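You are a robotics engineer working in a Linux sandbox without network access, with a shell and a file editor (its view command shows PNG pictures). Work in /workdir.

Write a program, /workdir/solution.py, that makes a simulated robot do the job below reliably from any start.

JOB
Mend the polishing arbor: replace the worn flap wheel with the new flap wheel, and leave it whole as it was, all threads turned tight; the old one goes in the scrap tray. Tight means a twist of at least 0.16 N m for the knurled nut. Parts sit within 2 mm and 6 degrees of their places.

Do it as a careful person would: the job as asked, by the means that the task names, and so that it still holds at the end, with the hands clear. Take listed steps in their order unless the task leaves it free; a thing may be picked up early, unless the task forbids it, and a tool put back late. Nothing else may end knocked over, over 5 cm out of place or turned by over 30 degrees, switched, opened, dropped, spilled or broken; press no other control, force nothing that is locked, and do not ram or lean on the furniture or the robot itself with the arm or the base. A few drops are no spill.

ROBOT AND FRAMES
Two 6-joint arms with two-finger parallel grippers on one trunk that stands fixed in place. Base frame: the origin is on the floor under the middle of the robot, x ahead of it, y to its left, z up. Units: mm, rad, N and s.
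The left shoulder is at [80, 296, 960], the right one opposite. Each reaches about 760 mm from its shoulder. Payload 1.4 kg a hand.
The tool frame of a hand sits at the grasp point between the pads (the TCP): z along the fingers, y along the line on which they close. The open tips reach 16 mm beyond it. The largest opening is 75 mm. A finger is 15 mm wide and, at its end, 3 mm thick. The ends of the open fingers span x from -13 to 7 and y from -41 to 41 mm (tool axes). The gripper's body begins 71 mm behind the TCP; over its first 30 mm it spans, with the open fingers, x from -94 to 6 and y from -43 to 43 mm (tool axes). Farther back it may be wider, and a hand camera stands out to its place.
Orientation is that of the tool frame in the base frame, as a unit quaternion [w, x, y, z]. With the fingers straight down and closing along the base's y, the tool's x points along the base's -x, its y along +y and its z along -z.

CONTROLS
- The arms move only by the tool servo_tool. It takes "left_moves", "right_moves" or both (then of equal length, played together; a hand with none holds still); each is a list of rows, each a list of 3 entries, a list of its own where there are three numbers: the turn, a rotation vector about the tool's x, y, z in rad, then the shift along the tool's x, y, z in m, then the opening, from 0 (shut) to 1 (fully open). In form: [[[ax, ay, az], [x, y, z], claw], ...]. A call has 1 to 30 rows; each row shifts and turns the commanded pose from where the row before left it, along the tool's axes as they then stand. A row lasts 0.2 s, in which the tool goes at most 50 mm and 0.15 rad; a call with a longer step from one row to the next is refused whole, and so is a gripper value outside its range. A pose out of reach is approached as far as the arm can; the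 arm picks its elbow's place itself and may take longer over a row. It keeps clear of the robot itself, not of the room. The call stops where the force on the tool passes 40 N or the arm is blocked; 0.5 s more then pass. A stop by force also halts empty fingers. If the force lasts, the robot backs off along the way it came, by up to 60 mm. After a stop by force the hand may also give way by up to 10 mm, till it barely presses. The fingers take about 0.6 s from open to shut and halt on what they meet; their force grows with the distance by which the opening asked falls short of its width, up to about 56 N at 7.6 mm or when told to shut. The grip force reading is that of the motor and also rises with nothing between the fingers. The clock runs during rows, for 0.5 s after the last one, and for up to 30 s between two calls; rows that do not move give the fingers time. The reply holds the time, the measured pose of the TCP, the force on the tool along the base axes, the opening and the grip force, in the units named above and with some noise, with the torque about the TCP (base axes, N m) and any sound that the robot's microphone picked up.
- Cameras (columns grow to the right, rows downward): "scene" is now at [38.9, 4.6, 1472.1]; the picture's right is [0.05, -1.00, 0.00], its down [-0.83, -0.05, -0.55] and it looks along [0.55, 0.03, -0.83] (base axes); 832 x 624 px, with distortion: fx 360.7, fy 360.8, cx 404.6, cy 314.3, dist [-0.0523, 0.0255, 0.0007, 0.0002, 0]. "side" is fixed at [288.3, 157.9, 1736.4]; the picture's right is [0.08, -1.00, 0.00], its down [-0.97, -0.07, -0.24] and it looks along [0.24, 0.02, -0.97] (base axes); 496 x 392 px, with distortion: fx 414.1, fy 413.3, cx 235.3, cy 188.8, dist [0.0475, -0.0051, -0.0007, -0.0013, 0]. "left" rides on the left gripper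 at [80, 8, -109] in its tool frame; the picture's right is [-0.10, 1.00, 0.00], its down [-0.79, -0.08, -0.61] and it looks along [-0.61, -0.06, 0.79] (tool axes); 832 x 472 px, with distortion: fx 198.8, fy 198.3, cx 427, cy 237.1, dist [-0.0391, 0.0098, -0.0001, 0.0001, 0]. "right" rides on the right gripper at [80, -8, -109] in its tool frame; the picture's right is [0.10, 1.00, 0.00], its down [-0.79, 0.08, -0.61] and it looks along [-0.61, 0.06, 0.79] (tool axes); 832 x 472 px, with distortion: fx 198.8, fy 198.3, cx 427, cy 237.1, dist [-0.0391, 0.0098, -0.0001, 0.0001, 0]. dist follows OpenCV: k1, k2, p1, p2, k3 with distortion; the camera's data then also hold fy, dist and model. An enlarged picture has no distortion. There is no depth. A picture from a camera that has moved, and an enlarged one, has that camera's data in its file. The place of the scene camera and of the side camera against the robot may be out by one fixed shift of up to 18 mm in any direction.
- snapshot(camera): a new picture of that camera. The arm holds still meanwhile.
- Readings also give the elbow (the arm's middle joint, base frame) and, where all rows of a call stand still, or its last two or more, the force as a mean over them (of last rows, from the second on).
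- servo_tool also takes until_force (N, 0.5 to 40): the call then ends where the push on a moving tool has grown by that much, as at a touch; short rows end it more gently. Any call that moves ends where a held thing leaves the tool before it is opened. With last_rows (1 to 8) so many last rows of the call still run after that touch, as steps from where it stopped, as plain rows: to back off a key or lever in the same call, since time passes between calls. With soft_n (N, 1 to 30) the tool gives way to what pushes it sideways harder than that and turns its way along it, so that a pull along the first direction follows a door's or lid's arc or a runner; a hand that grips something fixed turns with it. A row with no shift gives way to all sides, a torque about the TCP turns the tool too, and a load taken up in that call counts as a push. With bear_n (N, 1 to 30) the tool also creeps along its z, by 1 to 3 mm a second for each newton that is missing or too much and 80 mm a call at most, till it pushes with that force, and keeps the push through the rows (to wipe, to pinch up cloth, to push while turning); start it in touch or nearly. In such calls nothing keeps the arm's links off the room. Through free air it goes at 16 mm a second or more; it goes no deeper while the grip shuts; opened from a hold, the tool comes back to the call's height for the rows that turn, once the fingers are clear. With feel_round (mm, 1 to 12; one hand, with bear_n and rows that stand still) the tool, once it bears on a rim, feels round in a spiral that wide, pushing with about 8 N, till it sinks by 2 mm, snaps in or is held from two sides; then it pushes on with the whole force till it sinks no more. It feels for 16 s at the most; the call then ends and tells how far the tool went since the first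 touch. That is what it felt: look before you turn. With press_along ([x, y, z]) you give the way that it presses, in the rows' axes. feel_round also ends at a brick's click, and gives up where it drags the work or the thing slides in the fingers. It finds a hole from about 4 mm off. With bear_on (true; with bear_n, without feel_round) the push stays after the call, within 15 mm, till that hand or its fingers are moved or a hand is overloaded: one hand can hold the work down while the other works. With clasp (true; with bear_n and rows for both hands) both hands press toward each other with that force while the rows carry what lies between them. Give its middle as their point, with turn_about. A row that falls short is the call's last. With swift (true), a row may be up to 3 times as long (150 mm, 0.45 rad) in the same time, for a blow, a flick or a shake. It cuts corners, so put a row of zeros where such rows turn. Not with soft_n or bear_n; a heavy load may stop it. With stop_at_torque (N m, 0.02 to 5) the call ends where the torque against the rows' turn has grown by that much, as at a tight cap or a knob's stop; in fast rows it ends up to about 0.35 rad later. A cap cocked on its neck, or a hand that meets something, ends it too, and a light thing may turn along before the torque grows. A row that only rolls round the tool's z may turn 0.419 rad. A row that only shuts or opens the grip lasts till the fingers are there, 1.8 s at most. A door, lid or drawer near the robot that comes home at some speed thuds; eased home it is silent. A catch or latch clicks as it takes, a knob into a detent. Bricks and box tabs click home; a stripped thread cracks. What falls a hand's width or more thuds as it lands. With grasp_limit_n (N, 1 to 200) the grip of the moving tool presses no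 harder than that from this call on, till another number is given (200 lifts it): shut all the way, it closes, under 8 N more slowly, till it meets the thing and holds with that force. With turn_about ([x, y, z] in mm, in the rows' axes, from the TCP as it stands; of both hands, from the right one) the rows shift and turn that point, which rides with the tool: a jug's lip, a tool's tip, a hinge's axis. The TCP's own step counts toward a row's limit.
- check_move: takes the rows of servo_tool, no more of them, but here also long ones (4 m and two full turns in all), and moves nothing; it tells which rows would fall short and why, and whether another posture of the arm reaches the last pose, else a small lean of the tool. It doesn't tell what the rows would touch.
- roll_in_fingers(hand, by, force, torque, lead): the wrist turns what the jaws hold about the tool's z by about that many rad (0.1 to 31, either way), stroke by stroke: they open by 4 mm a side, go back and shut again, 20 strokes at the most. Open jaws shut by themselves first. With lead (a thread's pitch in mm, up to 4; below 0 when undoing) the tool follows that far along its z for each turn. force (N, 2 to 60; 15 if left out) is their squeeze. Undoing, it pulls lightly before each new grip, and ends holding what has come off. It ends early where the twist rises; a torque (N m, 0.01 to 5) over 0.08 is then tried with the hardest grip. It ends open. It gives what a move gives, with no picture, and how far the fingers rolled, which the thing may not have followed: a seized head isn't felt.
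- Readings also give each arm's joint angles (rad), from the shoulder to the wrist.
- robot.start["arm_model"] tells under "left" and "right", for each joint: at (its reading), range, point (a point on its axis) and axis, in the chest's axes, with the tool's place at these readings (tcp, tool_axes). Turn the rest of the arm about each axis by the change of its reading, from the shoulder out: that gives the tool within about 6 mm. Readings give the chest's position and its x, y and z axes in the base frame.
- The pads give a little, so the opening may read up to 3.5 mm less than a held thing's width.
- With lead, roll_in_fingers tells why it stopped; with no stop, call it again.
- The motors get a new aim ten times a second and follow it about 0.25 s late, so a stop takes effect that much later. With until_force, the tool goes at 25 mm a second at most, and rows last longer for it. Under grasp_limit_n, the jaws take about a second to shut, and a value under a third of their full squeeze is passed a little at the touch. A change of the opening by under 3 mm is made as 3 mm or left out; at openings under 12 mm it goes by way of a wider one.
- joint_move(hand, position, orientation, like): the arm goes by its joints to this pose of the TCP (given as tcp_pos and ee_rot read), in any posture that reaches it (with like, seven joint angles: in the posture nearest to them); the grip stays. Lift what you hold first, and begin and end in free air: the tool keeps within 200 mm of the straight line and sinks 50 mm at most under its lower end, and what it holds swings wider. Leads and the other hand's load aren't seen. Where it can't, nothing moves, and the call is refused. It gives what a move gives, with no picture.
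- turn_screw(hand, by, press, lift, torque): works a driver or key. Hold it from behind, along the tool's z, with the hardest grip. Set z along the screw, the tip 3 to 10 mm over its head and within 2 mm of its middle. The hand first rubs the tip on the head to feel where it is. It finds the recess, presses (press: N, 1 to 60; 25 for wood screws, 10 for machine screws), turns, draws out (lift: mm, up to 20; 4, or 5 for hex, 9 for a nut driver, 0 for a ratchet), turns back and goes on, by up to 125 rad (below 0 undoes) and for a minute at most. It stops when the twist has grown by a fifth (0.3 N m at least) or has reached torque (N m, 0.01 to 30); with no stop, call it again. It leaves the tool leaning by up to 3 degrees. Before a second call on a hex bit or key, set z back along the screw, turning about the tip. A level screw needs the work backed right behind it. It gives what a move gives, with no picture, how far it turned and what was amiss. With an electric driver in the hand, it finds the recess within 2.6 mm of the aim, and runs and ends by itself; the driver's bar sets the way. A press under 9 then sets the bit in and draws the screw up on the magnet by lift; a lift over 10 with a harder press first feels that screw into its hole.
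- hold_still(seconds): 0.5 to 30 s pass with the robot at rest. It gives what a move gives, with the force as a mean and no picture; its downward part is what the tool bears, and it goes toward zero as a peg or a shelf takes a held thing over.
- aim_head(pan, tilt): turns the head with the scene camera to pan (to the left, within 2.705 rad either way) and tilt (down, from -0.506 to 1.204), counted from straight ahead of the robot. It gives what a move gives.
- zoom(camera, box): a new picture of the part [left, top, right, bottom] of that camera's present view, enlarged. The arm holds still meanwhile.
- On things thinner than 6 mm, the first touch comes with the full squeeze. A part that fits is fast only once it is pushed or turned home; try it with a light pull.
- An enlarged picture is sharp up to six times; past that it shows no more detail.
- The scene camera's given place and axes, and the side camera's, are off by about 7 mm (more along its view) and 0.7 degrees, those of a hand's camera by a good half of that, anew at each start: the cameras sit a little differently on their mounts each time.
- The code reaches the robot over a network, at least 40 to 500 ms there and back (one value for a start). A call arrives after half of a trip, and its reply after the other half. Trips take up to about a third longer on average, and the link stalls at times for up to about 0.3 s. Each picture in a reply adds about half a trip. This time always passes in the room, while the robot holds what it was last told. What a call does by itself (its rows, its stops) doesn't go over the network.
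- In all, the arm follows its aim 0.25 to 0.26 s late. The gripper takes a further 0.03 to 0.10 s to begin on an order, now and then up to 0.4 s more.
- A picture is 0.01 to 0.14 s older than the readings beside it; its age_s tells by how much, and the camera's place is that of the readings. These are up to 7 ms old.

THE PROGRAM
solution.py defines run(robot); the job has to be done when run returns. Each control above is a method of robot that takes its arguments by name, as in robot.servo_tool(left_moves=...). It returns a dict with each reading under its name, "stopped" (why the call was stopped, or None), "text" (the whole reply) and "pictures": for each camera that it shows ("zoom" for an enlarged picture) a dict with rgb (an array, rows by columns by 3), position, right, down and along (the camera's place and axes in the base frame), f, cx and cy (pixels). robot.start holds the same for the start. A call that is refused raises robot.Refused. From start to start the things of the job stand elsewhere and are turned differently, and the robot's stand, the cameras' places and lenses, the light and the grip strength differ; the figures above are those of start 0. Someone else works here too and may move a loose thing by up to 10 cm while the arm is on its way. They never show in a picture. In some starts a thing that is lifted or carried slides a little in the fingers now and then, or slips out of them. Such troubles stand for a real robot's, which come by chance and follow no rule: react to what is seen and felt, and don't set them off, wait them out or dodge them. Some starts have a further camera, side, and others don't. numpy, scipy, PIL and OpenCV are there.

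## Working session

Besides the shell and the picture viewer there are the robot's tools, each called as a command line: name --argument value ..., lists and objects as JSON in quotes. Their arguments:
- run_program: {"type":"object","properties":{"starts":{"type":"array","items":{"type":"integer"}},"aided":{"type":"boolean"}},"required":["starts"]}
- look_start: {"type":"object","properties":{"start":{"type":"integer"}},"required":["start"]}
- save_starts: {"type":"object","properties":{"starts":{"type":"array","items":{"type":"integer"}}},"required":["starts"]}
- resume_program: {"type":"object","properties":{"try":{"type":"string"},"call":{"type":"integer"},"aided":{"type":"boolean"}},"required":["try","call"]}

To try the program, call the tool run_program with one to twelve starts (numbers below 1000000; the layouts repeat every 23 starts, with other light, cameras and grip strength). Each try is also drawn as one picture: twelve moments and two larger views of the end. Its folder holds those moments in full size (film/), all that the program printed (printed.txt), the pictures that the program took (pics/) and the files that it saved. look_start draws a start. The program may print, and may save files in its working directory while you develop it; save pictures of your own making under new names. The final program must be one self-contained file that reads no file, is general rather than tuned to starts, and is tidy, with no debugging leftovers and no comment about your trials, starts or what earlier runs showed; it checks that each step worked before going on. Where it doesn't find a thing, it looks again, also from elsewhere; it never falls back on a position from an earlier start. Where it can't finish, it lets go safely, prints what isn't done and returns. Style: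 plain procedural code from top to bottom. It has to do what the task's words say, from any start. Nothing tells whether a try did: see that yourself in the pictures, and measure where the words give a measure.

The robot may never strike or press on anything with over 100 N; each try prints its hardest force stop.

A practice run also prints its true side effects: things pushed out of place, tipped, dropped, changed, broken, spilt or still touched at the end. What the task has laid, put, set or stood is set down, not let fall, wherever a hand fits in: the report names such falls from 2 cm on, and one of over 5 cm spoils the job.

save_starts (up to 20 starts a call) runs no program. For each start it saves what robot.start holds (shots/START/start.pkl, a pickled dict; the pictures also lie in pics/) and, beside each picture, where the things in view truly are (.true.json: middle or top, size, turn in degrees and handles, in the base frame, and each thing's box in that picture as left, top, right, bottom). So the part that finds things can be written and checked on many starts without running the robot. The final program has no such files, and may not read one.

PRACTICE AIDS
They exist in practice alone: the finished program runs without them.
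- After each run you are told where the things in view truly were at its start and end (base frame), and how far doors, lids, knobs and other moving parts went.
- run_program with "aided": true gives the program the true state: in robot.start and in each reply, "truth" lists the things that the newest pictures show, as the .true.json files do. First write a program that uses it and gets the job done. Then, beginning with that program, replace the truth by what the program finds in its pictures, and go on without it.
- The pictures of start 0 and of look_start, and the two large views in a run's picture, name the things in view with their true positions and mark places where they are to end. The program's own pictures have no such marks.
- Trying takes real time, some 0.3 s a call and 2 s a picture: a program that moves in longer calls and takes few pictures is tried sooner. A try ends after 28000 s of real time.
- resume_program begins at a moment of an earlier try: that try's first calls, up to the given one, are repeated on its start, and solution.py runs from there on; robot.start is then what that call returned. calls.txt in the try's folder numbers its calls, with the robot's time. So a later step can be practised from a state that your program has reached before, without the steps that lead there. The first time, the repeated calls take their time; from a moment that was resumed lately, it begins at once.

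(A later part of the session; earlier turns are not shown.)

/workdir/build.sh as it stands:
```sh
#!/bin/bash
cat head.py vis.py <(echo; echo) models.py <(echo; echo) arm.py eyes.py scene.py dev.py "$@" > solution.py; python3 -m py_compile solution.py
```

```bash
cd /workdir && sed -n 1,420p job.py
```

```text
# ---------------------------------------------------------------- getting about

# Balls (x, y, z, radius in the tool frame) that cover the open fingers, the gripper's body and the camera.
BALLS = np.array([[0, 40, 8, 9], [0, -40, 8, 9], [-12, 42, -18, 16], [-12, -42, -18, 16],
                  [-20, 42, -50, 24], [-20, -42, -50, 24],
                  [-20, 25, -95, 32], [-20, -25, -95, 32], [-70, 25, -95, 32], [-70, -25, -95, 32],
                  [-80, 30, -85, 23], [-80, -30, -85, 23], [-80, 0, -85, 21], [-45, 0, -90, 21],
                  [85, 0, -118, 32], [45, 0, -135, 28]], float)
TILTS = (0.44, 0.52, 0.61, 0.7, 0.78, 0.87, 0.95)
BACKWARD = -0.62    # the least tilt at which the gripper's body clears the table
FORWARD = 0.87      # the greatest tilt at which the camera does
SWINGS = np.arange(-15, 16) * 0.14
HOVER = 52.0
BODY_FRONT = 264.0  # the least x at which the robot's body leaves room for a wrist


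def grasp_pose(foot, tips, yaw, tilt):
    """The pose with the pads on either side of an upright axis and the fingertips so far above its foot."""
    out = np.array([np.cos(yaw), np.sin(yaw), 0])
    return foot + (tips + 15 * np.cos(tilt) + 7 * np.sin(tilt)) * UP - 9 * np.sin(tilt) * out, leaning(yaw, tilt)


def beneath(name, foot, axis):
    """The place on which a part rests, however it leans."""
    return foot + PARTS[name]['height'] / 2 * axis - depth_of(name, axis) * UP


def holding_pose(hand, place, yaw, most=FORWARD):
    """The pose that has the held part on a place, upright or as nearly so as the hand can lean."""
    name, foot, axis = hand['held']
    tilt = np.arctan2(-axis[0], -axis[2])
    rot = leaning(yaw, tilt)
    rot = turn(np.cross(rot @ axis, UP)) @ rot @ turn([0, tilt - np.clip(tilt, BACKWARD, most), 0])
    return place - beneath(name, rot @ foot, rot @ axis), rot


def tipped_pose(name, yaw, tilt):
    """The pose with the pads on either side of a part that leans or lies on its side."""
    tips = max(depth_of(name, S['tipped'][name]) - 9, PARTS[name]['tips'])
    return grasp_pose(S['lying'][name], tips, yaw, tilt)


def held_pose(hand):
    here, facing = pose_of(hand)
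    return here + facing @ hand['held'][1], facing @ hand['held'][2]


def arbor_pose(height, swing=0.0):
    return grasp_pose(S['arbor'], height, S['yaw'] + swing, S['tilt'])


def standing(but=None):
    """The solids of the arbor and of the parts that lie about."""
    solids = solids_of(arbor_model(S['on']), S['arbor'], UP)
    for name, foot in S['lying'].items():
        solids += solids_of(PARTS[name], foot, UP) * (name != but)
    return solids


def posts(but=None):
    """What is in the way, as upright posts: x, y, radius and top."""
    rim = tray_corners(S['tray'])[4:]
    rim = np.concatenate([np.linspace(a, b, 10) for a, b in zip(rim, np.roll(rim, 1, 0))])
    return np.array([[*foot[:2], radius + 1, foot[2] + height] for foot, _, radius, height in standing(but)]
                    + [[x, y, 2, z] for x, y, z in rim])


def room(hand, pose, things):
    """The least gap between these posts and the hand with what it holds."""
    def gaps(points):
        return np.linalg.norm(points[:, None, :2] - things[:, :2], axis=2) - things[:, 2], points[:, 2:] - things[:, 3]
    beside, above = gaps(pose[0] + BALLS[:, :3] @ pose[1].T)
    least = (np.hypot(np.maximum(beside, 0), np.maximum(above, 0)) - BALLS[:, 3:]).min()
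    if hand['held']:
        name, foot, axis = hand['held']
        beside, above = gaps(beneath(name, pose[0] + pose[1] @ foot, pose[1] @ axis)[None])
        least = min(least, np.maximum(beside - PARTS[name]['width'] / 2, above).min())
    return least


def bare_at(point):
    cell = np.clip(np.rint((point - GRID[0, 0])[:2] / CELL).astype(int), 0, np.subtract(GRID.shape[:2], 1))
    return S['bare'][cell[0], cell[1]]


def choose_lean(hand, foot, pose_at, swings, tilts=(None,), but=None, strain=True):
    """The yaw and tilt in which the hand best gets down to a foot on the table, or None."""
    things, options = posts(but), []
    for swing in swings:
        yaw = heading(hand, foot) + swing
        crowded = sum(bare_at(foot + turn(yaw * UP) @ [0, side, 0]) == 0 for side in (-58, -46, 46, 58))
        options += [(abs(swing - S['side']) + 0.26 * rank + 0.2 * crowded, yaw, tilt) for rank, tilt in enumerate(tilts)]
    for gap, bend in [(20, 0.85), (12, 0.7), (6, 0.55)][:1 + 2 * strain]:
        for _, yaw, tilt in sorted(options):
            pose = pose_at(yaw, tilt)
            wrist, camera = pose[0] + [[-44, 0, -200], [97, 0, -96]] @ pose[1].T
            if (wrist[0] > BODY_FRONT + gap and camera[2] > foot[2] + gap / 2 and room(hand, pose, things) > gap
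                    and in_reach(hand, pose, bend) and in_reach(hand, raised(pose, HOVER + 8), bend - 0.12)):
                return yaw, tilt
    return None


def lean_to_pick(hand, name, foot, least=0.0, strain=True, widest=1.2):
    return choose_lean(hand, foot, lambda *lean: grasp_pose(foot, PARTS[name]['tips'], *lean),
                       SWINGS[abs(SWINGS) < widest], [tilt for tilt in TILTS + (0.3, 0.15, 0.0) if tilt >= least],
                       name, strain)


def nearest_hands(place):
    return sorted(S['hands'], key=lambda hand: np.linalg.norm(hand['points'][0] - place))


def lean_to_right(name):
    """The hand and the lean for a part that does not stand: its rim square to the jaws, its top in view."""
    place, axis = S['lying'][name], S['tipped'][name]
    tilts = (0.68, 0.56, 0.44, 0.8, 0.3, 0.15) if abs(axis[2]) < 0.6 else (0.44, 0.3, 0.56, 0.15, 0.68, 0.8)
    for askew, side, hand in product((0.08, 0.25, 0.55), (1, -1), nearest_hands(place)):
        x, y, z = turn(-np.outer(heading(hand, place) + SWINGS, UP)).dot(side * axis).T
        lean = choose_lean(hand, place, lambda *lean: tipped_pose(name, *lean),
                           SWINGS[(abs(y) < askew) & (x < 0.5 * z)], tilts, name)
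        if lean:
            S['tipped'][name] = side * axis
            return hand, lean
    raise Crowded('the %s has tipped over out of reach' % name)


def lean_to_place(hand, foot, strain=True):
    return choose_lean(hand, foot, lambda yaw, _: holding_pose(hand, foot, yaw),
                       SWINGS[abs(SWINGS) < (1.6 if strain else 1.2)], strain=strain)


def overhead(hand, pose, level):
    """A pose above another at a level, drawn in toward the shoulder as far as the reach demands."""
    pose = raised(pose, max(level - pose[0][2], 0))
    inward = unit((hand['points'][0] - pose[0]) * [1, 1, 0])
    for _ in range(10):
        if in_reach(hand, pose, 0.55):
            break
        pose = pose[0] + 6 * inward, pose[1]
    return pose


def travel(hand, goal):
    """Go to a pose: straight where the way is clear, else over the top of the arbor."""
    for other in S['hands']:
        if other is not hand:
            rest(other)
    start, things = pose_of(hand), posts()
    least = min(15, room(hand, start, things), room(hand, goal, things)) - 3
    for level in (0, TABLE + SHAFT + 55, TABLE + SHAFT + 85, TABLE + SHAFT + 115):
        way = [start, overhead(hand, start, level), overhead(hand, goal, level), goal]
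        if all(room(hand, pose, things) > least for a, b in zip(way, way[1:]) for pose in between(a, b, 10)):
            break
    glide(hand, *way[1:], step=28)


def rest_pose(hand, swing=0.0):
    side = np.sign(hand['points'][0][1])
    return np.array([230, 470 * side, 1040.0]), leaning((0.78 - swing) * side, 0.3)


def rest(hand):
    """Take the hand out of the way and out of the scene camera's view."""
    if hand['resting']:
        return
    if hand['read'][0][2] < TABLE + SHAFT + 100:
        glide(hand, overhead(hand, pose_of(hand), TABLE + SHAFT + 85), step=28)
    glide(hand, rest_pose(hand), step=42)
    rebase(hand)
    hand['resting'] = True


# ---------------------------------------------------------------- surveying

def table_views():
    """Whole pictures of the table: from the head, turned three ways, then from each hand."""
    robot = S['robot']
    for pan in (0.1, 0.45, -0.3):
        robot.aim_head(pan=pan, tilt=1.0)
        view = make_view(robot.snapshot(camera='scene')['pictures']['scene'])
        yield toned(dict(view, camera='scene', at=view['at'] + S['offset']))
    for hand in S['hands']:
        glide(hand, rest_pose(hand, 1.0))
        height, width = hand['whole']['rgb'].shape[:2]
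        view = make_view(robot.zoom(camera=hand['name'], box=[0, 0, width, height])['pictures']['zoom'])
        yield toned(dict(mounted(hand, view), camera=hand['name']))
        rest(hand)


def is_on_arbor(whole, name):
    model, below = arbor_model(S['on'] + [name]), arbor_model(S['on'])
    view = closer(whole, box_of(model, S['arbor'], UP), 10)
    foot = fit_model(view, model, S['arbor'], UP, 8, 20)[0]
    like = likeness(view, dict(model, marks=model['marks'][len(below['marks']):]), foot[None, None])[0, 0]
    note('on arbor?', name, like)
    return like > 0.3


def look_on_shaft(whole, name):
    """Note where a whole picture shows a part on the arbor: on its seat or askew on the tip."""
    seated = is_on_arbor(whole, name)
    askew = None if seated and name == 'nut' else spot_on_tip(whole, name)
    if askew and not (name == 'nut' and S['threaded']):
        S['lying'][name], S['tipped'][name] = askew
    elif seated or askew:
        S['on'].append(name)
    return bool(seated or askew)


def look_for(whole, name, tipped):
    """Note where a whole picture shows the tray or a part; False if it does not."""
    if name == 'tray':
        found = spot_tray(whole)
        S['tray'] = S['tray'] if found is None else found
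    elif tipped and S['tray'] is not None:
        found = spot_tipped(whole, name, standing(name))
        if found is not None:
            S['lying'][name], S['tipped'][name] = found
    else:
        found = spot_part(whole, name, standing(name))
        if found is not None:
            S['lying'][name] = found
        elif name not in S['lying'] and name in next_on_arbor():
            return look_on_shaft(whole, name)
    return found is not None


def look_for_arbor(whole, lost, trusted):
    """Note where a whole picture shows the arbor, on which a lost part may be; False if it does not."""
    for names in [S['on']] + [S['on'] + [lost]] * (lost in next_on_arbor()):
        foot = spot_thing(whole, arbor_model(names), 0.33)
        if foot is not None:
            off = (S['arbor'] - foot) * [1, 1, 0]
            if trusted and whole['camera'] == 'scene' and np.linalg.norm(S['offset'] + off) < 45:
                S['offset'], whole['at'], foot = S['offset'] + off, whole['at'] + off, foot + off
            S['arbor'], S['bare'] = foot, bare_table(whole, foot)
            return True
    return False


def survey(lost=None, trusted=False):
    """Find the arbor, the tray, the loose parts, one that is lost, and the bare table.

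    With trusted, the hand has just seen the arbor, which tells how far off the scene camera is."""
    for hand in S['hands']:
        rest(hand)
    S['on'], S['tipped'] = [name for name in S['on'] if name != lost], {}
    S['lying'].pop(lost, None)
    missing = ['arbor', 'tray', *S['lying']] + [lost] * bool(lost)
    for tipped in (False, True):
        for whole in table_views():
            if 'arbor' not in missing or look_for_arbor(whole, lost, trusted):
                missing = [name for name in missing if name != 'arbor' and not look_for(whole, name, tipped)]
            if not missing:
                break
        # A part that something covers is looked for again when its turn comes.
        missing = [name for name in missing if name not in S['lying']]
        if not missing:
            note('SURVEY', S['arbor'], S['tray'], S['lying'], S['tipped'], S['on'], 'offset', S['offset'], 't', NOW[0])
            return
    raise Trouble('not found: ' + ', '.join(missing))


def next_on_arbor():
    """The parts whose seat is the top of what is on the arbor."""
    top = max([52] + [PARTS[name]['seat'] + PARTS[name]['height'] for name in S['on']])
    return [name for name in PARTS if PARTS[name]['seat'] == top]


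# ---------------------------------------------------------------- seeing with the hand

def sight(hand, model, foot):
    """The place near a foot at which the hand's camera best shows a thing's tones."""
    view = toned(hand_view(hand, box_of(model, foot, UP), 75), foot + 2 * AROUND)
    scores = likeness(view, model, foot + AROUND)
    note('sight', AROUND.reshape(-1, 3)[scores.argmax()], scores.max())
    if scores.max() < 0.25:
        raise Slip('a thing is not where it was')
    return foot + AROUND.reshape(-1, 3)[scores.argmax()]


def locate(hand, model, foot, sure, enough, others=()):
    """Find an upright thing near a place, and from its lean the hand's skew; gives its foot and the view."""
    here, facing = pose_of(hand)
    half = model['hulls'][-1][0][-1][1] / 2
    fits = []
    for near in (sure, False):
        guess = foot if near else sight(hand, model, foot)
        view = hand_view(hand, box_of(model, guess, UP), 28 if near else 38, 4.5)
        for lean in ([0, 0, 0], [0, 0.06, 0], [0, -0.06, 0], [0, 0, 0.07], [0, 0, -0.07]):
            axis = turn(facing @ lean) @ UP
            found = fit_model(view, model, guess + half * (UP - axis), axis, *((6, 6) if near else (10, 16)), 0.08, others)
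            fits.append((*fit_model(view, model, *found[:2], 0, 4, 0.08, others), view))
            if fits[-1][2] > enough:
                break
        if fits[-1][2] > enough:
            break
    foot, axis, share, view = max(fits, key=lambda found: found[2])
    if share < 0.85 * enough or axis[2] < 0.98 or abs(foot[2] - TABLE) > 28:
        raise Slip('a thing is not where it was')
    fix = turn(np.cross(axis, UP))
    hand['skew'] = fix @ hand['skew']
    return here + fix @ (foot - here), mounted(hand, view)


def see_arbor(hand, sure=True):
    """Find the arbor anew, and the nut's rise on it."""
    others = solids_of(PARTS[hand['held'][0]], *held_pose(hand)) if hand['held'] else []
    model = arbor_model([name for name in S['on'] if name != 'nut'])
    if 'nut' in S['on']:
        model['hulls'].append((disc(15.5, 17, 1, PARTS['nut']['seat'] + S['rise'] - 1), None))
    S['arbor'], view = locate(hand, model, S['arbor'], sure, 0.66, others)
    S['skew'] = hand['skew']
    note('arbor', S['arbor'], 'skew', np.degrees(angle_between(np.eye(3), hand['skew'])))
    if 'nut' in S['on']:
        seat = S['arbor'] + PARTS['nut']['seat'] * UP
        for guess in [S['rise']] + [0] * (not S['threaded']):
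            mirrored = [(seat, UP, 17, guess + 3)]
            nut, _, share = fit_model(view, PARTS['nut'], seat + guess * UP, UP, 5, 1.5, 0, mirrored)
            rise = np.linalg.lstsq(np.c_[UP, nut + 16 * UP - view['at']], nut - seat, rcond=None)[0][0]
            note('nut rise', rise, 'off', nut - seat - rise * UP, share)
            if share > 0.55 and -1 < rise < THREAD + 3:
                S['rise'] = rise
                break


def see_held(hand):
    """Find how the held part sits in the fingers."""
    name, (here, facing), (foot, axis) = hand['held'][0], pose_of(hand), held_pose(hand)
    view = hand_view(hand, box_of(PARTS[name], foot, axis), 25, 3.5)
    fits = []
    for pitch in (0, 0.13, -0.13, 0.26, -0.26, 0.4, -0.4):
        rot = turn(facing[:, 1] * pitch)
        found = fit_model(view, PARTS[name], here + rot @ (foot - here), rot @ axis, 9, 7, 0.08)
        fits.append(fit_model(view, PARTS[name], *found[:2], 0, 4, 0.08))
        if fits[-1][2] > PARTS[name]['crisp']:
            break
    foot, axis, share = max(fits, key=lambda found: found[2])
    if share > 0.5 * PARTS[name]['crisp']:
        hand['held'] = name, facing.T @ (foot - here), facing.T @ axis
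    note('held', *hand['held'], share)


# ---------------------------------------------------------------- on the table and in the tray

def shut_on(hand, name, foot, axis=UP):
    """Grip a part and check by the fingers' width that they have it."""
    play(hand, [0.0])
    if not grips(hand, name):
        raise Slip('the fingers missed the %s' % name)
    here, facing = pose_of(hand)
    hand['held'] = name, facing.T @ (foot - here) * [1, 0, 1], facing.T @ axis
    see_held(hand)


def pick_up(hand, name, lean):
    part, foot = lying_model(name), S['lying'][name]
    note('PICK', hand['name'], name, lean, 't', NOW[0])
    play(hand, [1.0])
    travel(hand, grasp_pose(foot, HOVER + 8, *lean))
    find_fingers(hand)
    foot = locate(hand, part, foot, False, 0.8 * part['crisp'])[0]
    for _ in range(3):
        pose = grasp_pose(foot, part['tips'], *lean)
        if room(hand, pose, posts(name)) < 0 or not in_reach(hand, raised(pose, HOVER), 0.35):
            break
        glide(hand, grasp_pose(foot, part['height'] + 10, *lean))
        before, foot = foot, locate(hand, part, foot, False, 0.8 * part['crisp'])[0]
        tr(name)
        if np.linalg.norm(foot - before) < 6:
            settle(hand, grasp_pose(foot, part['tips'] - 1.5, *lean), 2)
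            shut_on(hand, name, foot)
            del S['lying'][name]
            glide(hand, raised(pose_of(hand), HOVER))
            tr(name)
            return
    raise Slip('the %s does not lie as it seemed' % name)


def pick_tipped(name):
    """Take a part that leans or lies on its side by its rim; gives the hand."""
    for above in (35, 8):
        hand, lean = lean_to_right(name)
        note('PICK TIPPED', hand['name'], name, lean, 't', NOW[0])
        place, depth = S['lying'][name], depth_of(name, S['tipped'][name])
        play(hand, [1.0])
        travel(hand, grasp_pose(place, 2 * depth + above, *lean))
        find_fingers(hand)
        guess = place + depth * UP
        middle, axis, share = fit_tipped(hand_view(hand, cube(name, guess), 40, 4.5), name, guess)
        note('tipped', middle, axis, share); tr(name)
        if share < 0.75 * PARTS[name]['crisp'] or abs(middle[2] - guess[2]) > 30:
            raise Slip('the %s does not lie as it seemed' % name)
        axis = axis if axis @ S['tipped'][name] > 0 else -axis
        S['lying'][name], S['tipped'][name] = middle - depth_of(name, axis) * UP, axis
    if room(hand, tipped_pose(name, *lean), posts(name)) < 0:
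        raise Slip('the %s does not lie as it seemed' % name)
    settle(hand, tipped_pose(name, *lean), 2)
    shut_on(hand, name, middle - PARTS[name]['height'] / 2 * axis, axis)
    del S['lying'][name], S['tipped'][name]
    glide(hand, raised(pose_of(hand), HOVER))
    return hand


def set_down(hand, foot, yaw):
    """Lower the held part from above a place till it stands, and let go."""
    name = hand['held'][0]
    see_held(hand)
    pose = holding_pose(hand, foot, yaw)
    glide(hand, raised(pose, HOVER - 8), raised(pose, 12))
    for depth in (6, 14, 22, None):
        if depth is None or hand['read'][0][2] - pose[0][2] > 24:
            raise Slip('the %s does not come to stand' % name)
        glide(hand, raised(pose, -depth), step=6)
        if hand['read'][0][2] - pose[0][2] + depth > 5:
            break
    foot, axis = held_pose(hand)
    let_go(hand, min(1.0, (PARTS[name]['width'] + 18) / 75))
    S['lying'][name] = beneath(name, foot, axis)
    if axis[2] < 0.47:
```

```bash
cd /workdir && sed -n 421,830p job.py
```

```text
        S['tipped'][name] = axis
    glide(hand, raised(pose_of(hand), HOVER + 8))
    note('PUT', name, foot, 't', NOW[0]); tr(name)


def choose_spot(hand, taker, least):
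    """A bare place where this hand can set its part down and from which the taker can pick it up."""
    name, things = hand['held'][0], posts()
    spots = GRID[::3, ::3].reshape(-1, 3)
    gaps = (np.linalg.norm(spots[:, None, :2] - things[:, :2], axis=2) - things[:, 2]).min(1)
    gaps = np.minimum(gaps, S['bare'][::3, ::3].ravel())
    reach = np.max([np.linalg.norm((spots - h['points'][0])[:, :2], axis=1) for h in (hand, taker)], 0)
    cost = (0.2 * np.linalg.norm(spots - S['arbor'], axis=1) + 2 * np.maximum(85 - gaps, 0)
            + 0.3 * np.maximum(reach - 450, 0) + 0.3 * np.maximum(300 - reach, 0))
    usable_spots = [k for k in cost.argsort() if gaps[k] > 44 and 230 < reach[k] < 600]
    for strain in (False, True):
        for spot in spots[usable_spots[:150]]:
            lean = lean_to_place(hand, spot, strain)
            if lean and lean_to_pick(taker, name, spot, least, strain):
                return spot, lean[0]
    raise Trouble('there is no place for the %s' % name)


def park(hand, taker, least):
    spot, yaw = choose_spot(hand, taker, least)
    travel(hand, holding_pose(hand, spot + HOVER * UP, yaw))
    set_down(hand, spot, yaw)


def in_tray(foot):
    return (abs(turn(-S['tray'][3] / 100 * UP) @ (foot - S['tray'][:3]))[:2] < TRAY[:2] - 18).all()


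def tray_spots():
    """Places on the tray's floor, the middle first."""
    spots = [[0, 0, 4], [22, 0, 4], [-22, 0, 4], [22, 14, 4], [22, -14, 4], [-22, 14, 4], [-22, -14, 4]]
    return S['tray'][:3] + spots @ turn(S['tray'][3] / 100 * UP).T


def put_in_tray(hand):
    """Set the held part down in the tray; False where the hand does not get there."""
    for _ in range(4):
        for strain, floor in product((False, hand is S['hands'][1] or S['tray'][1] > 0), tray_spots()):
            lean = lean_to_place(hand, floor, strain)
            if lean:
                break
        else:
            return False
        travel(hand, holding_pose(hand, floor + (HOVER + 8) * UP, lean[0]))
        view = hand_view(hand, tray_corners(S['tray']), 120)
        rim = np.int32(project(view, np.array(box_of(PARTS[hand['held'][0]], *held_pose(hand)))))
        cv2.fillConvexPoly(view['covered'], cv2.convexHull(rim), 1)
        tray = fit_tray(view, np.r_[S['tray'][:2], TABLE, S['tray'][3]], [0, 1, 2, 3])
        if tray is None:
            break
        shift, S['tray'] = (tray - S['tray'])[:3], tray
        tr('tray')
        if np.hypot(*shift[:2]) < 15:
            set_down(hand, floor + shift, lean[0])
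            return True
    raise Slip('the tray is not where it was')


# ---------------------------------------------------------------- on the shaft

def plan_strokes(hand):
    """Choose the hand's lean at the arbor and the widest swing about it that the arm can make."""
    S['yaw'] = heading(hand, S['arbor'])
    options = [(2.2 * tilt - swing, swing, tilt) for swing in (1.05, 0.9, 0.75, 0.6, 0.45) for tilt in TILTS]
    for _, S['swing'], S['tilt'] in sorted(options):
        if all(in_reach(hand, arbor_pose(SHAFT + 20, side * S['swing']), 0.9) for side in (-1, 0, 1)):
            return
    raise Trouble('the arbor is out of reach')


def meet_arbor(hand):
    """Bring the open hand over the arbor and find that."""
    plan_strokes(hand)
    hand['skew'], S['angle'] = S['skew'], 0.0
    play(hand, [1.0])
    travel(hand, grasp_pose(S['arbor'] - turn(S['yaw'] * UP) @ [30, 0, 0], SHAFT + 35, S['yaw'], S['tilt']))
    find_fingers(hand)
    see_arbor(hand, sure=False)


def seat_of(name):
    return PARTS[name]['seat'] + (S['rise'] - S['seated'] if name == 'nut' else 0)


def take_off(hand, name):
    """Take the top part off the shaft."""
    note('TAKE', name, 't', NOW[0])
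    meet_arbor(hand)
    glide(hand, arbor_pose(SHAFT + 20), arbor_pose(seat_of(name) + PARTS[name]['height'] + 5))
    see_arbor(hand)
    settle(hand, arbor_pose(seat_of(name) + PARTS[name]['tips']))
    shut_on(hand, name, S['arbor'] + seat_of(name) * UP)
    low = pose_of(hand)
    glide(hand, raised(low, 9), step=4)
    tr(name, 'arbor')
    if hand['read'][0][2] - low[0][2] < 4:
        S['threaded'] = name == 'nut'
        let_go(hand, 1.0)
        raise Slip('the %s does not lift' % name)
    S['on'].remove(name)
    glide(hand, raised(low, SHAFT + 14 - seat_of(name)), step=7)
    tr(name, 'arbor')
    see_held(hand)


def thread_on(hand, over):
    """Bring the held part onto the tip of the shaft; over(height) is the pose that has its foot so high on it."""
    name = hand['held'][0]
    travel(hand, over(SHAFT + 20))
    see_arbor(hand, sure=False)
    for nudge in np.outer([0, 0, -2, 2, -4, 4], turn(S['yaw'] * UP)[:, 0]):
        for _ in range(4):
            see_held(hand)
            settle(hand, over(SHAFT + 6, nudge), 0.7, 2.5)
            see_arbor(hand)
            miss = held_pose(hand)[0] - S['arbor'] - nudge
            note('miss', miss, np.degrees(held_pose(hand)[1][:2])); tr(name, 'arbor')
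            if np.hypot(*miss[:2]) < 1.0:
                break
        ease(hand, over(SHAFT - 8, nudge), 1.5)
        see_arbor(hand)
        see_held(hand)
        miss = held_pose(hand)[0] - S['arbor']
        note('down', miss, np.degrees(held_pose(hand)[1][:2])); tr(name, 'arbor')
        if miss[2] < SHAFT - 3 and np.hypot(*(miss - nudge / 2)[:2]) < 4:
            return
        glide(hand, over(SHAFT + 8, nudge))
    raise Slip('the %s does not go onto the shaft' % name)


def put_on(hand):
    """Set the held part on its seat; False where the hand does not get there as it holds it."""
    name = hand['held'][0]
    note('PUT ON', name, 't', NOW[0])
    plan_strokes(hand)
    hand['skew'], S['rise'] = S['skew'], S['seated'] + THREAD

    def over(height, nudge=0):
        return holding_pose(hand, S['arbor'] + height * UP + nudge, S['yaw'] + S['side'], np.pi)
    see_held(hand)
    if not (in_reach(hand, over(SHAFT + 20), 0.75) and in_reach(hand, over(seat_of(name)), 0.75)):
        return False
    thread_on(hand, over)
    seat = seat_of(name)
    if seat < SHAFT - 15:
        glide(hand, over(seat + 4), step=7)
        for depth in (3, 9, 15):
            ease(hand, over(seat - depth))
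            if held_pose(hand)[0][2] < S['arbor'][2] + seat + 3:
                break
    tr(name, 'arbor')
    if held_pose(hand)[0][2] > S['arbor'][2] + seat + 8:
        raise Slip('the %s sticks on the shaft' % name)
    let_go(hand, 1.0)
    S['on'].append(name)
    glide(hand, raised(pose_of(hand), SHAFT + 15 - seat))
    see_arbor(hand)
    tr(name, 'arbor')
    return True


# ---------------------------------------------------------------- the nut

def swing_to(hand, goal, pose_at, force=0.0, before=(), step=0.13):
    angles = np.linspace(S['angle'], goal, int(abs(goal - S['angle']) / step) + 2)
    S['angle'] = goal
    play(hand, [*before, *leading(hand, [pose_at(angle) for angle in angles], force)])


def gauge_strokes(hand, sides):
    """See from the middle and both ends of the swing how far the hand is off its readings; gives the nut's rise."""
    meet_arbor(hand)
    seen = []
    for side in sides:
        swing_to(hand, side * S['swing'], lambda angle: as_read(hand, arbor_pose(SHAFT + 18, angle)))
        see_arbor(hand, sure=False)
        seen.append(np.r_[S['arbor'], angle_between(np.eye(3), hand['skew']), S['rise']])
    S['gauge'] = np.polyfit(sides, np.array(seen)[:, :6], 2)
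    return np.median(seen, 0)[6]


def start_stroke(hand):
    """Bring the open fingers to either side of the nut; gives for each angle of the swing the pose as it reads."""
    height = PARTS['nut']['seat'] + S['rise'] + PARTS['nut']['tips']
    settle(hand, arbor_pose(height, S['angle']), 2, 2)
    now = np.r_[S['arbor'], angle_between(np.eye(3), hand['skew'])] - np.polyval(S['gauge'], S['angle'] / S['swing'])

    def pose_at(angle):
        seen = now + np.polyval(S['gauge'], angle / S['swing'])
        position, rot = grasp_pose(seen[:3], height, S['yaw'] + angle, S['tilt'])
        return position, turn(-seen[3:]) @ rot
    return pose_at


def stroke(hand, goal, pose_at, force):
    """Turn the nut while pressing on it, which keeps the arbor from turning along."""
    swing_to(hand, goal, pose_at, force, before=[0.0] * (hand['claw'] > 0))
    tr('nut', 'arbor')
    if not grips(hand, 'nut'):
        raise Slip('the fingers missed the nut')


def swing_back(hand, goal, pose_at):
    slack = aim_for(hand, joints_at(hand, pose_at(S['angle'])))
    swing_to(hand, goal, pose_at, before=[slack, slack, 0.62])
    see_arbor(hand)


def undo_nut(hand):
    """Turn the nut till it has risen by the length of its thread, and a good turn more."""
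    rise = gauge_strokes(hand, (1, 0, -1))
    seated, spare = S.setdefault('seated', rise), 0.0
    for _ in range(70):
        pose_at = start_stroke(hand)
        stroke(hand, S['swing'], pose_at, 24 if S['rise'] - seated < 0.6 else 7)
        spare += 2 * S['swing'] * (S['rise'] - seated > THREAD - 1.6)
        S['rise'] = min(S['rise'] + 0.24 * 2 * S['swing'], THREAD + 1)
        swing_back(hand, 0.0 if spare > 7.5 else -S['swing'], pose_at)
        if spare > 7.5:
            S['threaded'] = False
            survey(trusted=True)
            return
    raise Trouble('the nut does not come undone')


def screw_nut(hand):
    """Run the nut down, and turn it on in short steps till the wrist feels it tight.

    False where it has slid down the shaft, as it does when it is upside down."""
    note('SCREW t', NOW[0])
    gauge_strokes(hand, (-1, 0, 1))
    twists, dragged = [0.0] * 3, 0.0
    for _ in range(70):
        if not S['threaded'] and S['rise'] - S['seated'] < 2:
            return False
        S['threaded'] |= S['rise'] - S['seated'] < THREAD - 2
        pose_at = start_stroke(hand)
        if S['rise'] - S['seated'] > 1.3:
            stroke(hand, -S['swing'], pose_at, 7)
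            S['friction'].append(hand['moment'][2])
        while S['angle'] > -S['swing']:
            step = np.interp(twists[-1], [0.06, 0.12, TIGHT], [0.25, 0.12, 0.05])
            stroke(hand, max(S['angle'] - step, -S['swing']), pose_at, 26 if max(twists[-3:]) > 0.12 else 20)
            twists.append(hand['moment'][2] - np.median(S['friction']))
            dragged += step * (twists[-1] > 0.14)
            note('twist', twists[-1], dragged)
            twist = np.mean(twists[-3:])
            if twist > (TIGHT if dragged < 0.7 else 0.8 * TIGHT) or dragged > 1.4:
                swing_back(hand, S['angle'], pose_at)
                if twist < 0.75 * TIGHT or S['rise'] - S['seated'] > 1.3:
                    raise Trouble('the nut does not get tight')
                note('TIGHT t', NOW[0])
                return True
        swing_back(hand, S['swing'], pose_at)
    raise Trouble('the nut does not run down its thread')


# ---------------------------------------------------------------- the job

def recover(name):
    """Get the hands clear, and find everything anew."""
    for hand in S['hands']:
        if hand['held'] and grips(hand, name):
            hand['claw'] = 0.0
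            S['lying'].pop(name, None)
        elif not hand['resting']:
            hand['held'] = None
            play(hand, [1.0])
    stood = None if name in S['tipped'] else S['lying'].get(name)
    survey(None if any(hand['held'] for hand in S['hands']) else name)
    # A part that has not moved, and yet could not be taken, may lean on something.
    if stood is not None and name in S['lying'] and np.linalg.norm(S['lying'][name] - stood) < 15:
        S['tipped'].setdefault(name, UP)


def fetch(name, taker, least):
    """Take a part from where it is; if it can be, with the hand and the tilt that are needed where it is to go."""
    left = S['hands'][0]
    if name in S['on']:
        if name == 'nut' and S['threaded']:
            undo_nut(left)
        take_off(left, name)
        return left
    foot = S['lying'][name]
    for hand, tilt, widest in [(taker, least, 1.2), *product(nearest_hands(foot), [0], [1.2]),
                               *product(nearest_hands(foot), [0], [2.0])]:
        lean = lean_to_pick(hand, name, foot, tilt, widest=widest)
        if lean:
            pick_up(hand, name, lean)
            return hand
    raise Crowded('the %s is out of reach' % name)


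def turn_over(hand):
    """Take the nut off again and lay it on its side, such that standing it up turns it over."""
    note('TURN OVER', NOW[0])
    take_off(hand, 'nut')
    park(hand, hand, 0.7)
    hand = fetch('nut', hand, 0.7)
    name, foot, axis = hand['held']
    hand['held'] = name, foot + PARTS[name]['height'] * axis, -axis
    park(hand, hand, 0)


def tray_hand(name):
    """The hand that best gets down into the tray, and the tilt that it needs there."""
    for hand, strain, floor in product(nearest_hands(S['tray'][:3]), (False, True), tray_spots()):
        lean = lean_to_pick(hand, name, floor, TILTS[0], strain)
        if lean:
            return hand, lean[1]
    raise Trouble('the tray is out of reach')


def arrived(name, goal):
    if goal == 'arbor' or name not in S['lying']:
        return goal == 'arbor' and name in S['on']
    if goal == 'tray':
        return in_tray(S['lying'][name])
    return name not in S['tipped'] and (goal == 'table' or np.linalg.norm(S['lying'][name] - S['former']) > 30)


def make_room(name):
    """Move the nearest other part aside; False if there is none near."""
    near = sorted((np.linalg.norm(foot - S['lying'][name]), other) for other, foot in S['lying'].items()
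                  if other != name and not in_tray(foot))
    if not near or near[0][0] > 110:
        return False
    note('MAKE ROOM', name, near[0], 't', NOW[0])
    S['former'] = S['lying'][near[0][1]]
    bring(near[0][1], 'side')
    return True


def bring(name, goal):
    """Bring a part to the table, the side, the tray or the arbor, by way of the table where one grip does not do."""
    amiss = False
    for S['side'] in (0, 0, 0, 0.3, -0.3) * 3:
        try:
            if amiss:
                recover(name)
                amiss = False
            if arrived(name, goal):
                if (name, goal) != ('nut', 'arbor') or screw_nut(S['hands'][0]):
                    return
                turn_over(S['hands'][0])
            taker, least = tray_hand(name) if goal == 'tray' else (S['hands'][0], S.get('tilt', 0))
            if name in S['tipped']:
                park(pick_tipped(name), taker, least)
                continue
            hand = next((hand for hand in S['hands'] if hand['held']), None) or fetch(name, taker, least)
            if not (put_in_tray(hand) if goal == 'tray' else goal == 'arbor' and hand is taker and put_on(hand)):
                park(hand, taker, least)
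        except Slip as slip:
            note('SLIP', name, slip, 't', NOW[0]); tr(name, 'arbor')
            amiss = True
        except Crowded:
            if goal == 'side' or not make_room(name):
                raise
    raise Trouble('the %s does not get to the %s' % (name, goal))


def stand_down():
    """Set down what is held, open the hands and take them clear, each as far as that can be done."""
    for hand in S['hands']:
        with suppress(Slip, Trouble, S['robot'].Refused):
            if hand['held']:
                park(hand, hand, 0)
        with suppress(Slip, Trouble, S['robot'].Refused):
            if not hand['held']:
                play(hand, [1.0])
            rest(hand)


def run(robot):
    S.update(robot=robot, on=['worn wheel', 'fleece wheel', 'flange', 'nut'], lying={}, rise=0.0,
             tipped={}, tray=None, side=0, threaded=True, friction=[0.06], offset=np.zeros(3), arbor=np.zeros(3), skew=np.eye(3))
    steps = [('nut', 'table'), ('flange', 'table'), ('fleece wheel', 'table'), ('worn wheel', 'tray'),
             ('new wheel', 'arbor'), ('fleece wheel', 'arbor'), ('flange', 'arbor'), ('nut', 'arbor')]
    done = resume(); steps = steps[done:]
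    if not done:
        S['hands'] = new_hand('left'), new_hand('right')
    try:
        if not done:
            survey('new wheel')
        while steps:
            bring(*steps[0])
            del steps[0]
            checkpoint(8 - len(steps))
        steps = [('worn wheel', 'tray')]
        survey('worn wheel')
        bring(*steps[0])
        for hand in S['hands']:
            rest(hand)
        note('DONE t', NOW[0])
    except (Slip, Trouble, robot.Refused) as trouble:
        note('TROUBLE', trouble, 't', NOW[0])
        stand_down()
        print('Stopped: %s. Not done: %s.' % (trouble, ', '.join('%s to the %s' % step for step in steps)))
```

```bash
cd /workdir && ./build.sh job.py exp10.py && wc -l solution.py
```

```text
1627 solution.py
```

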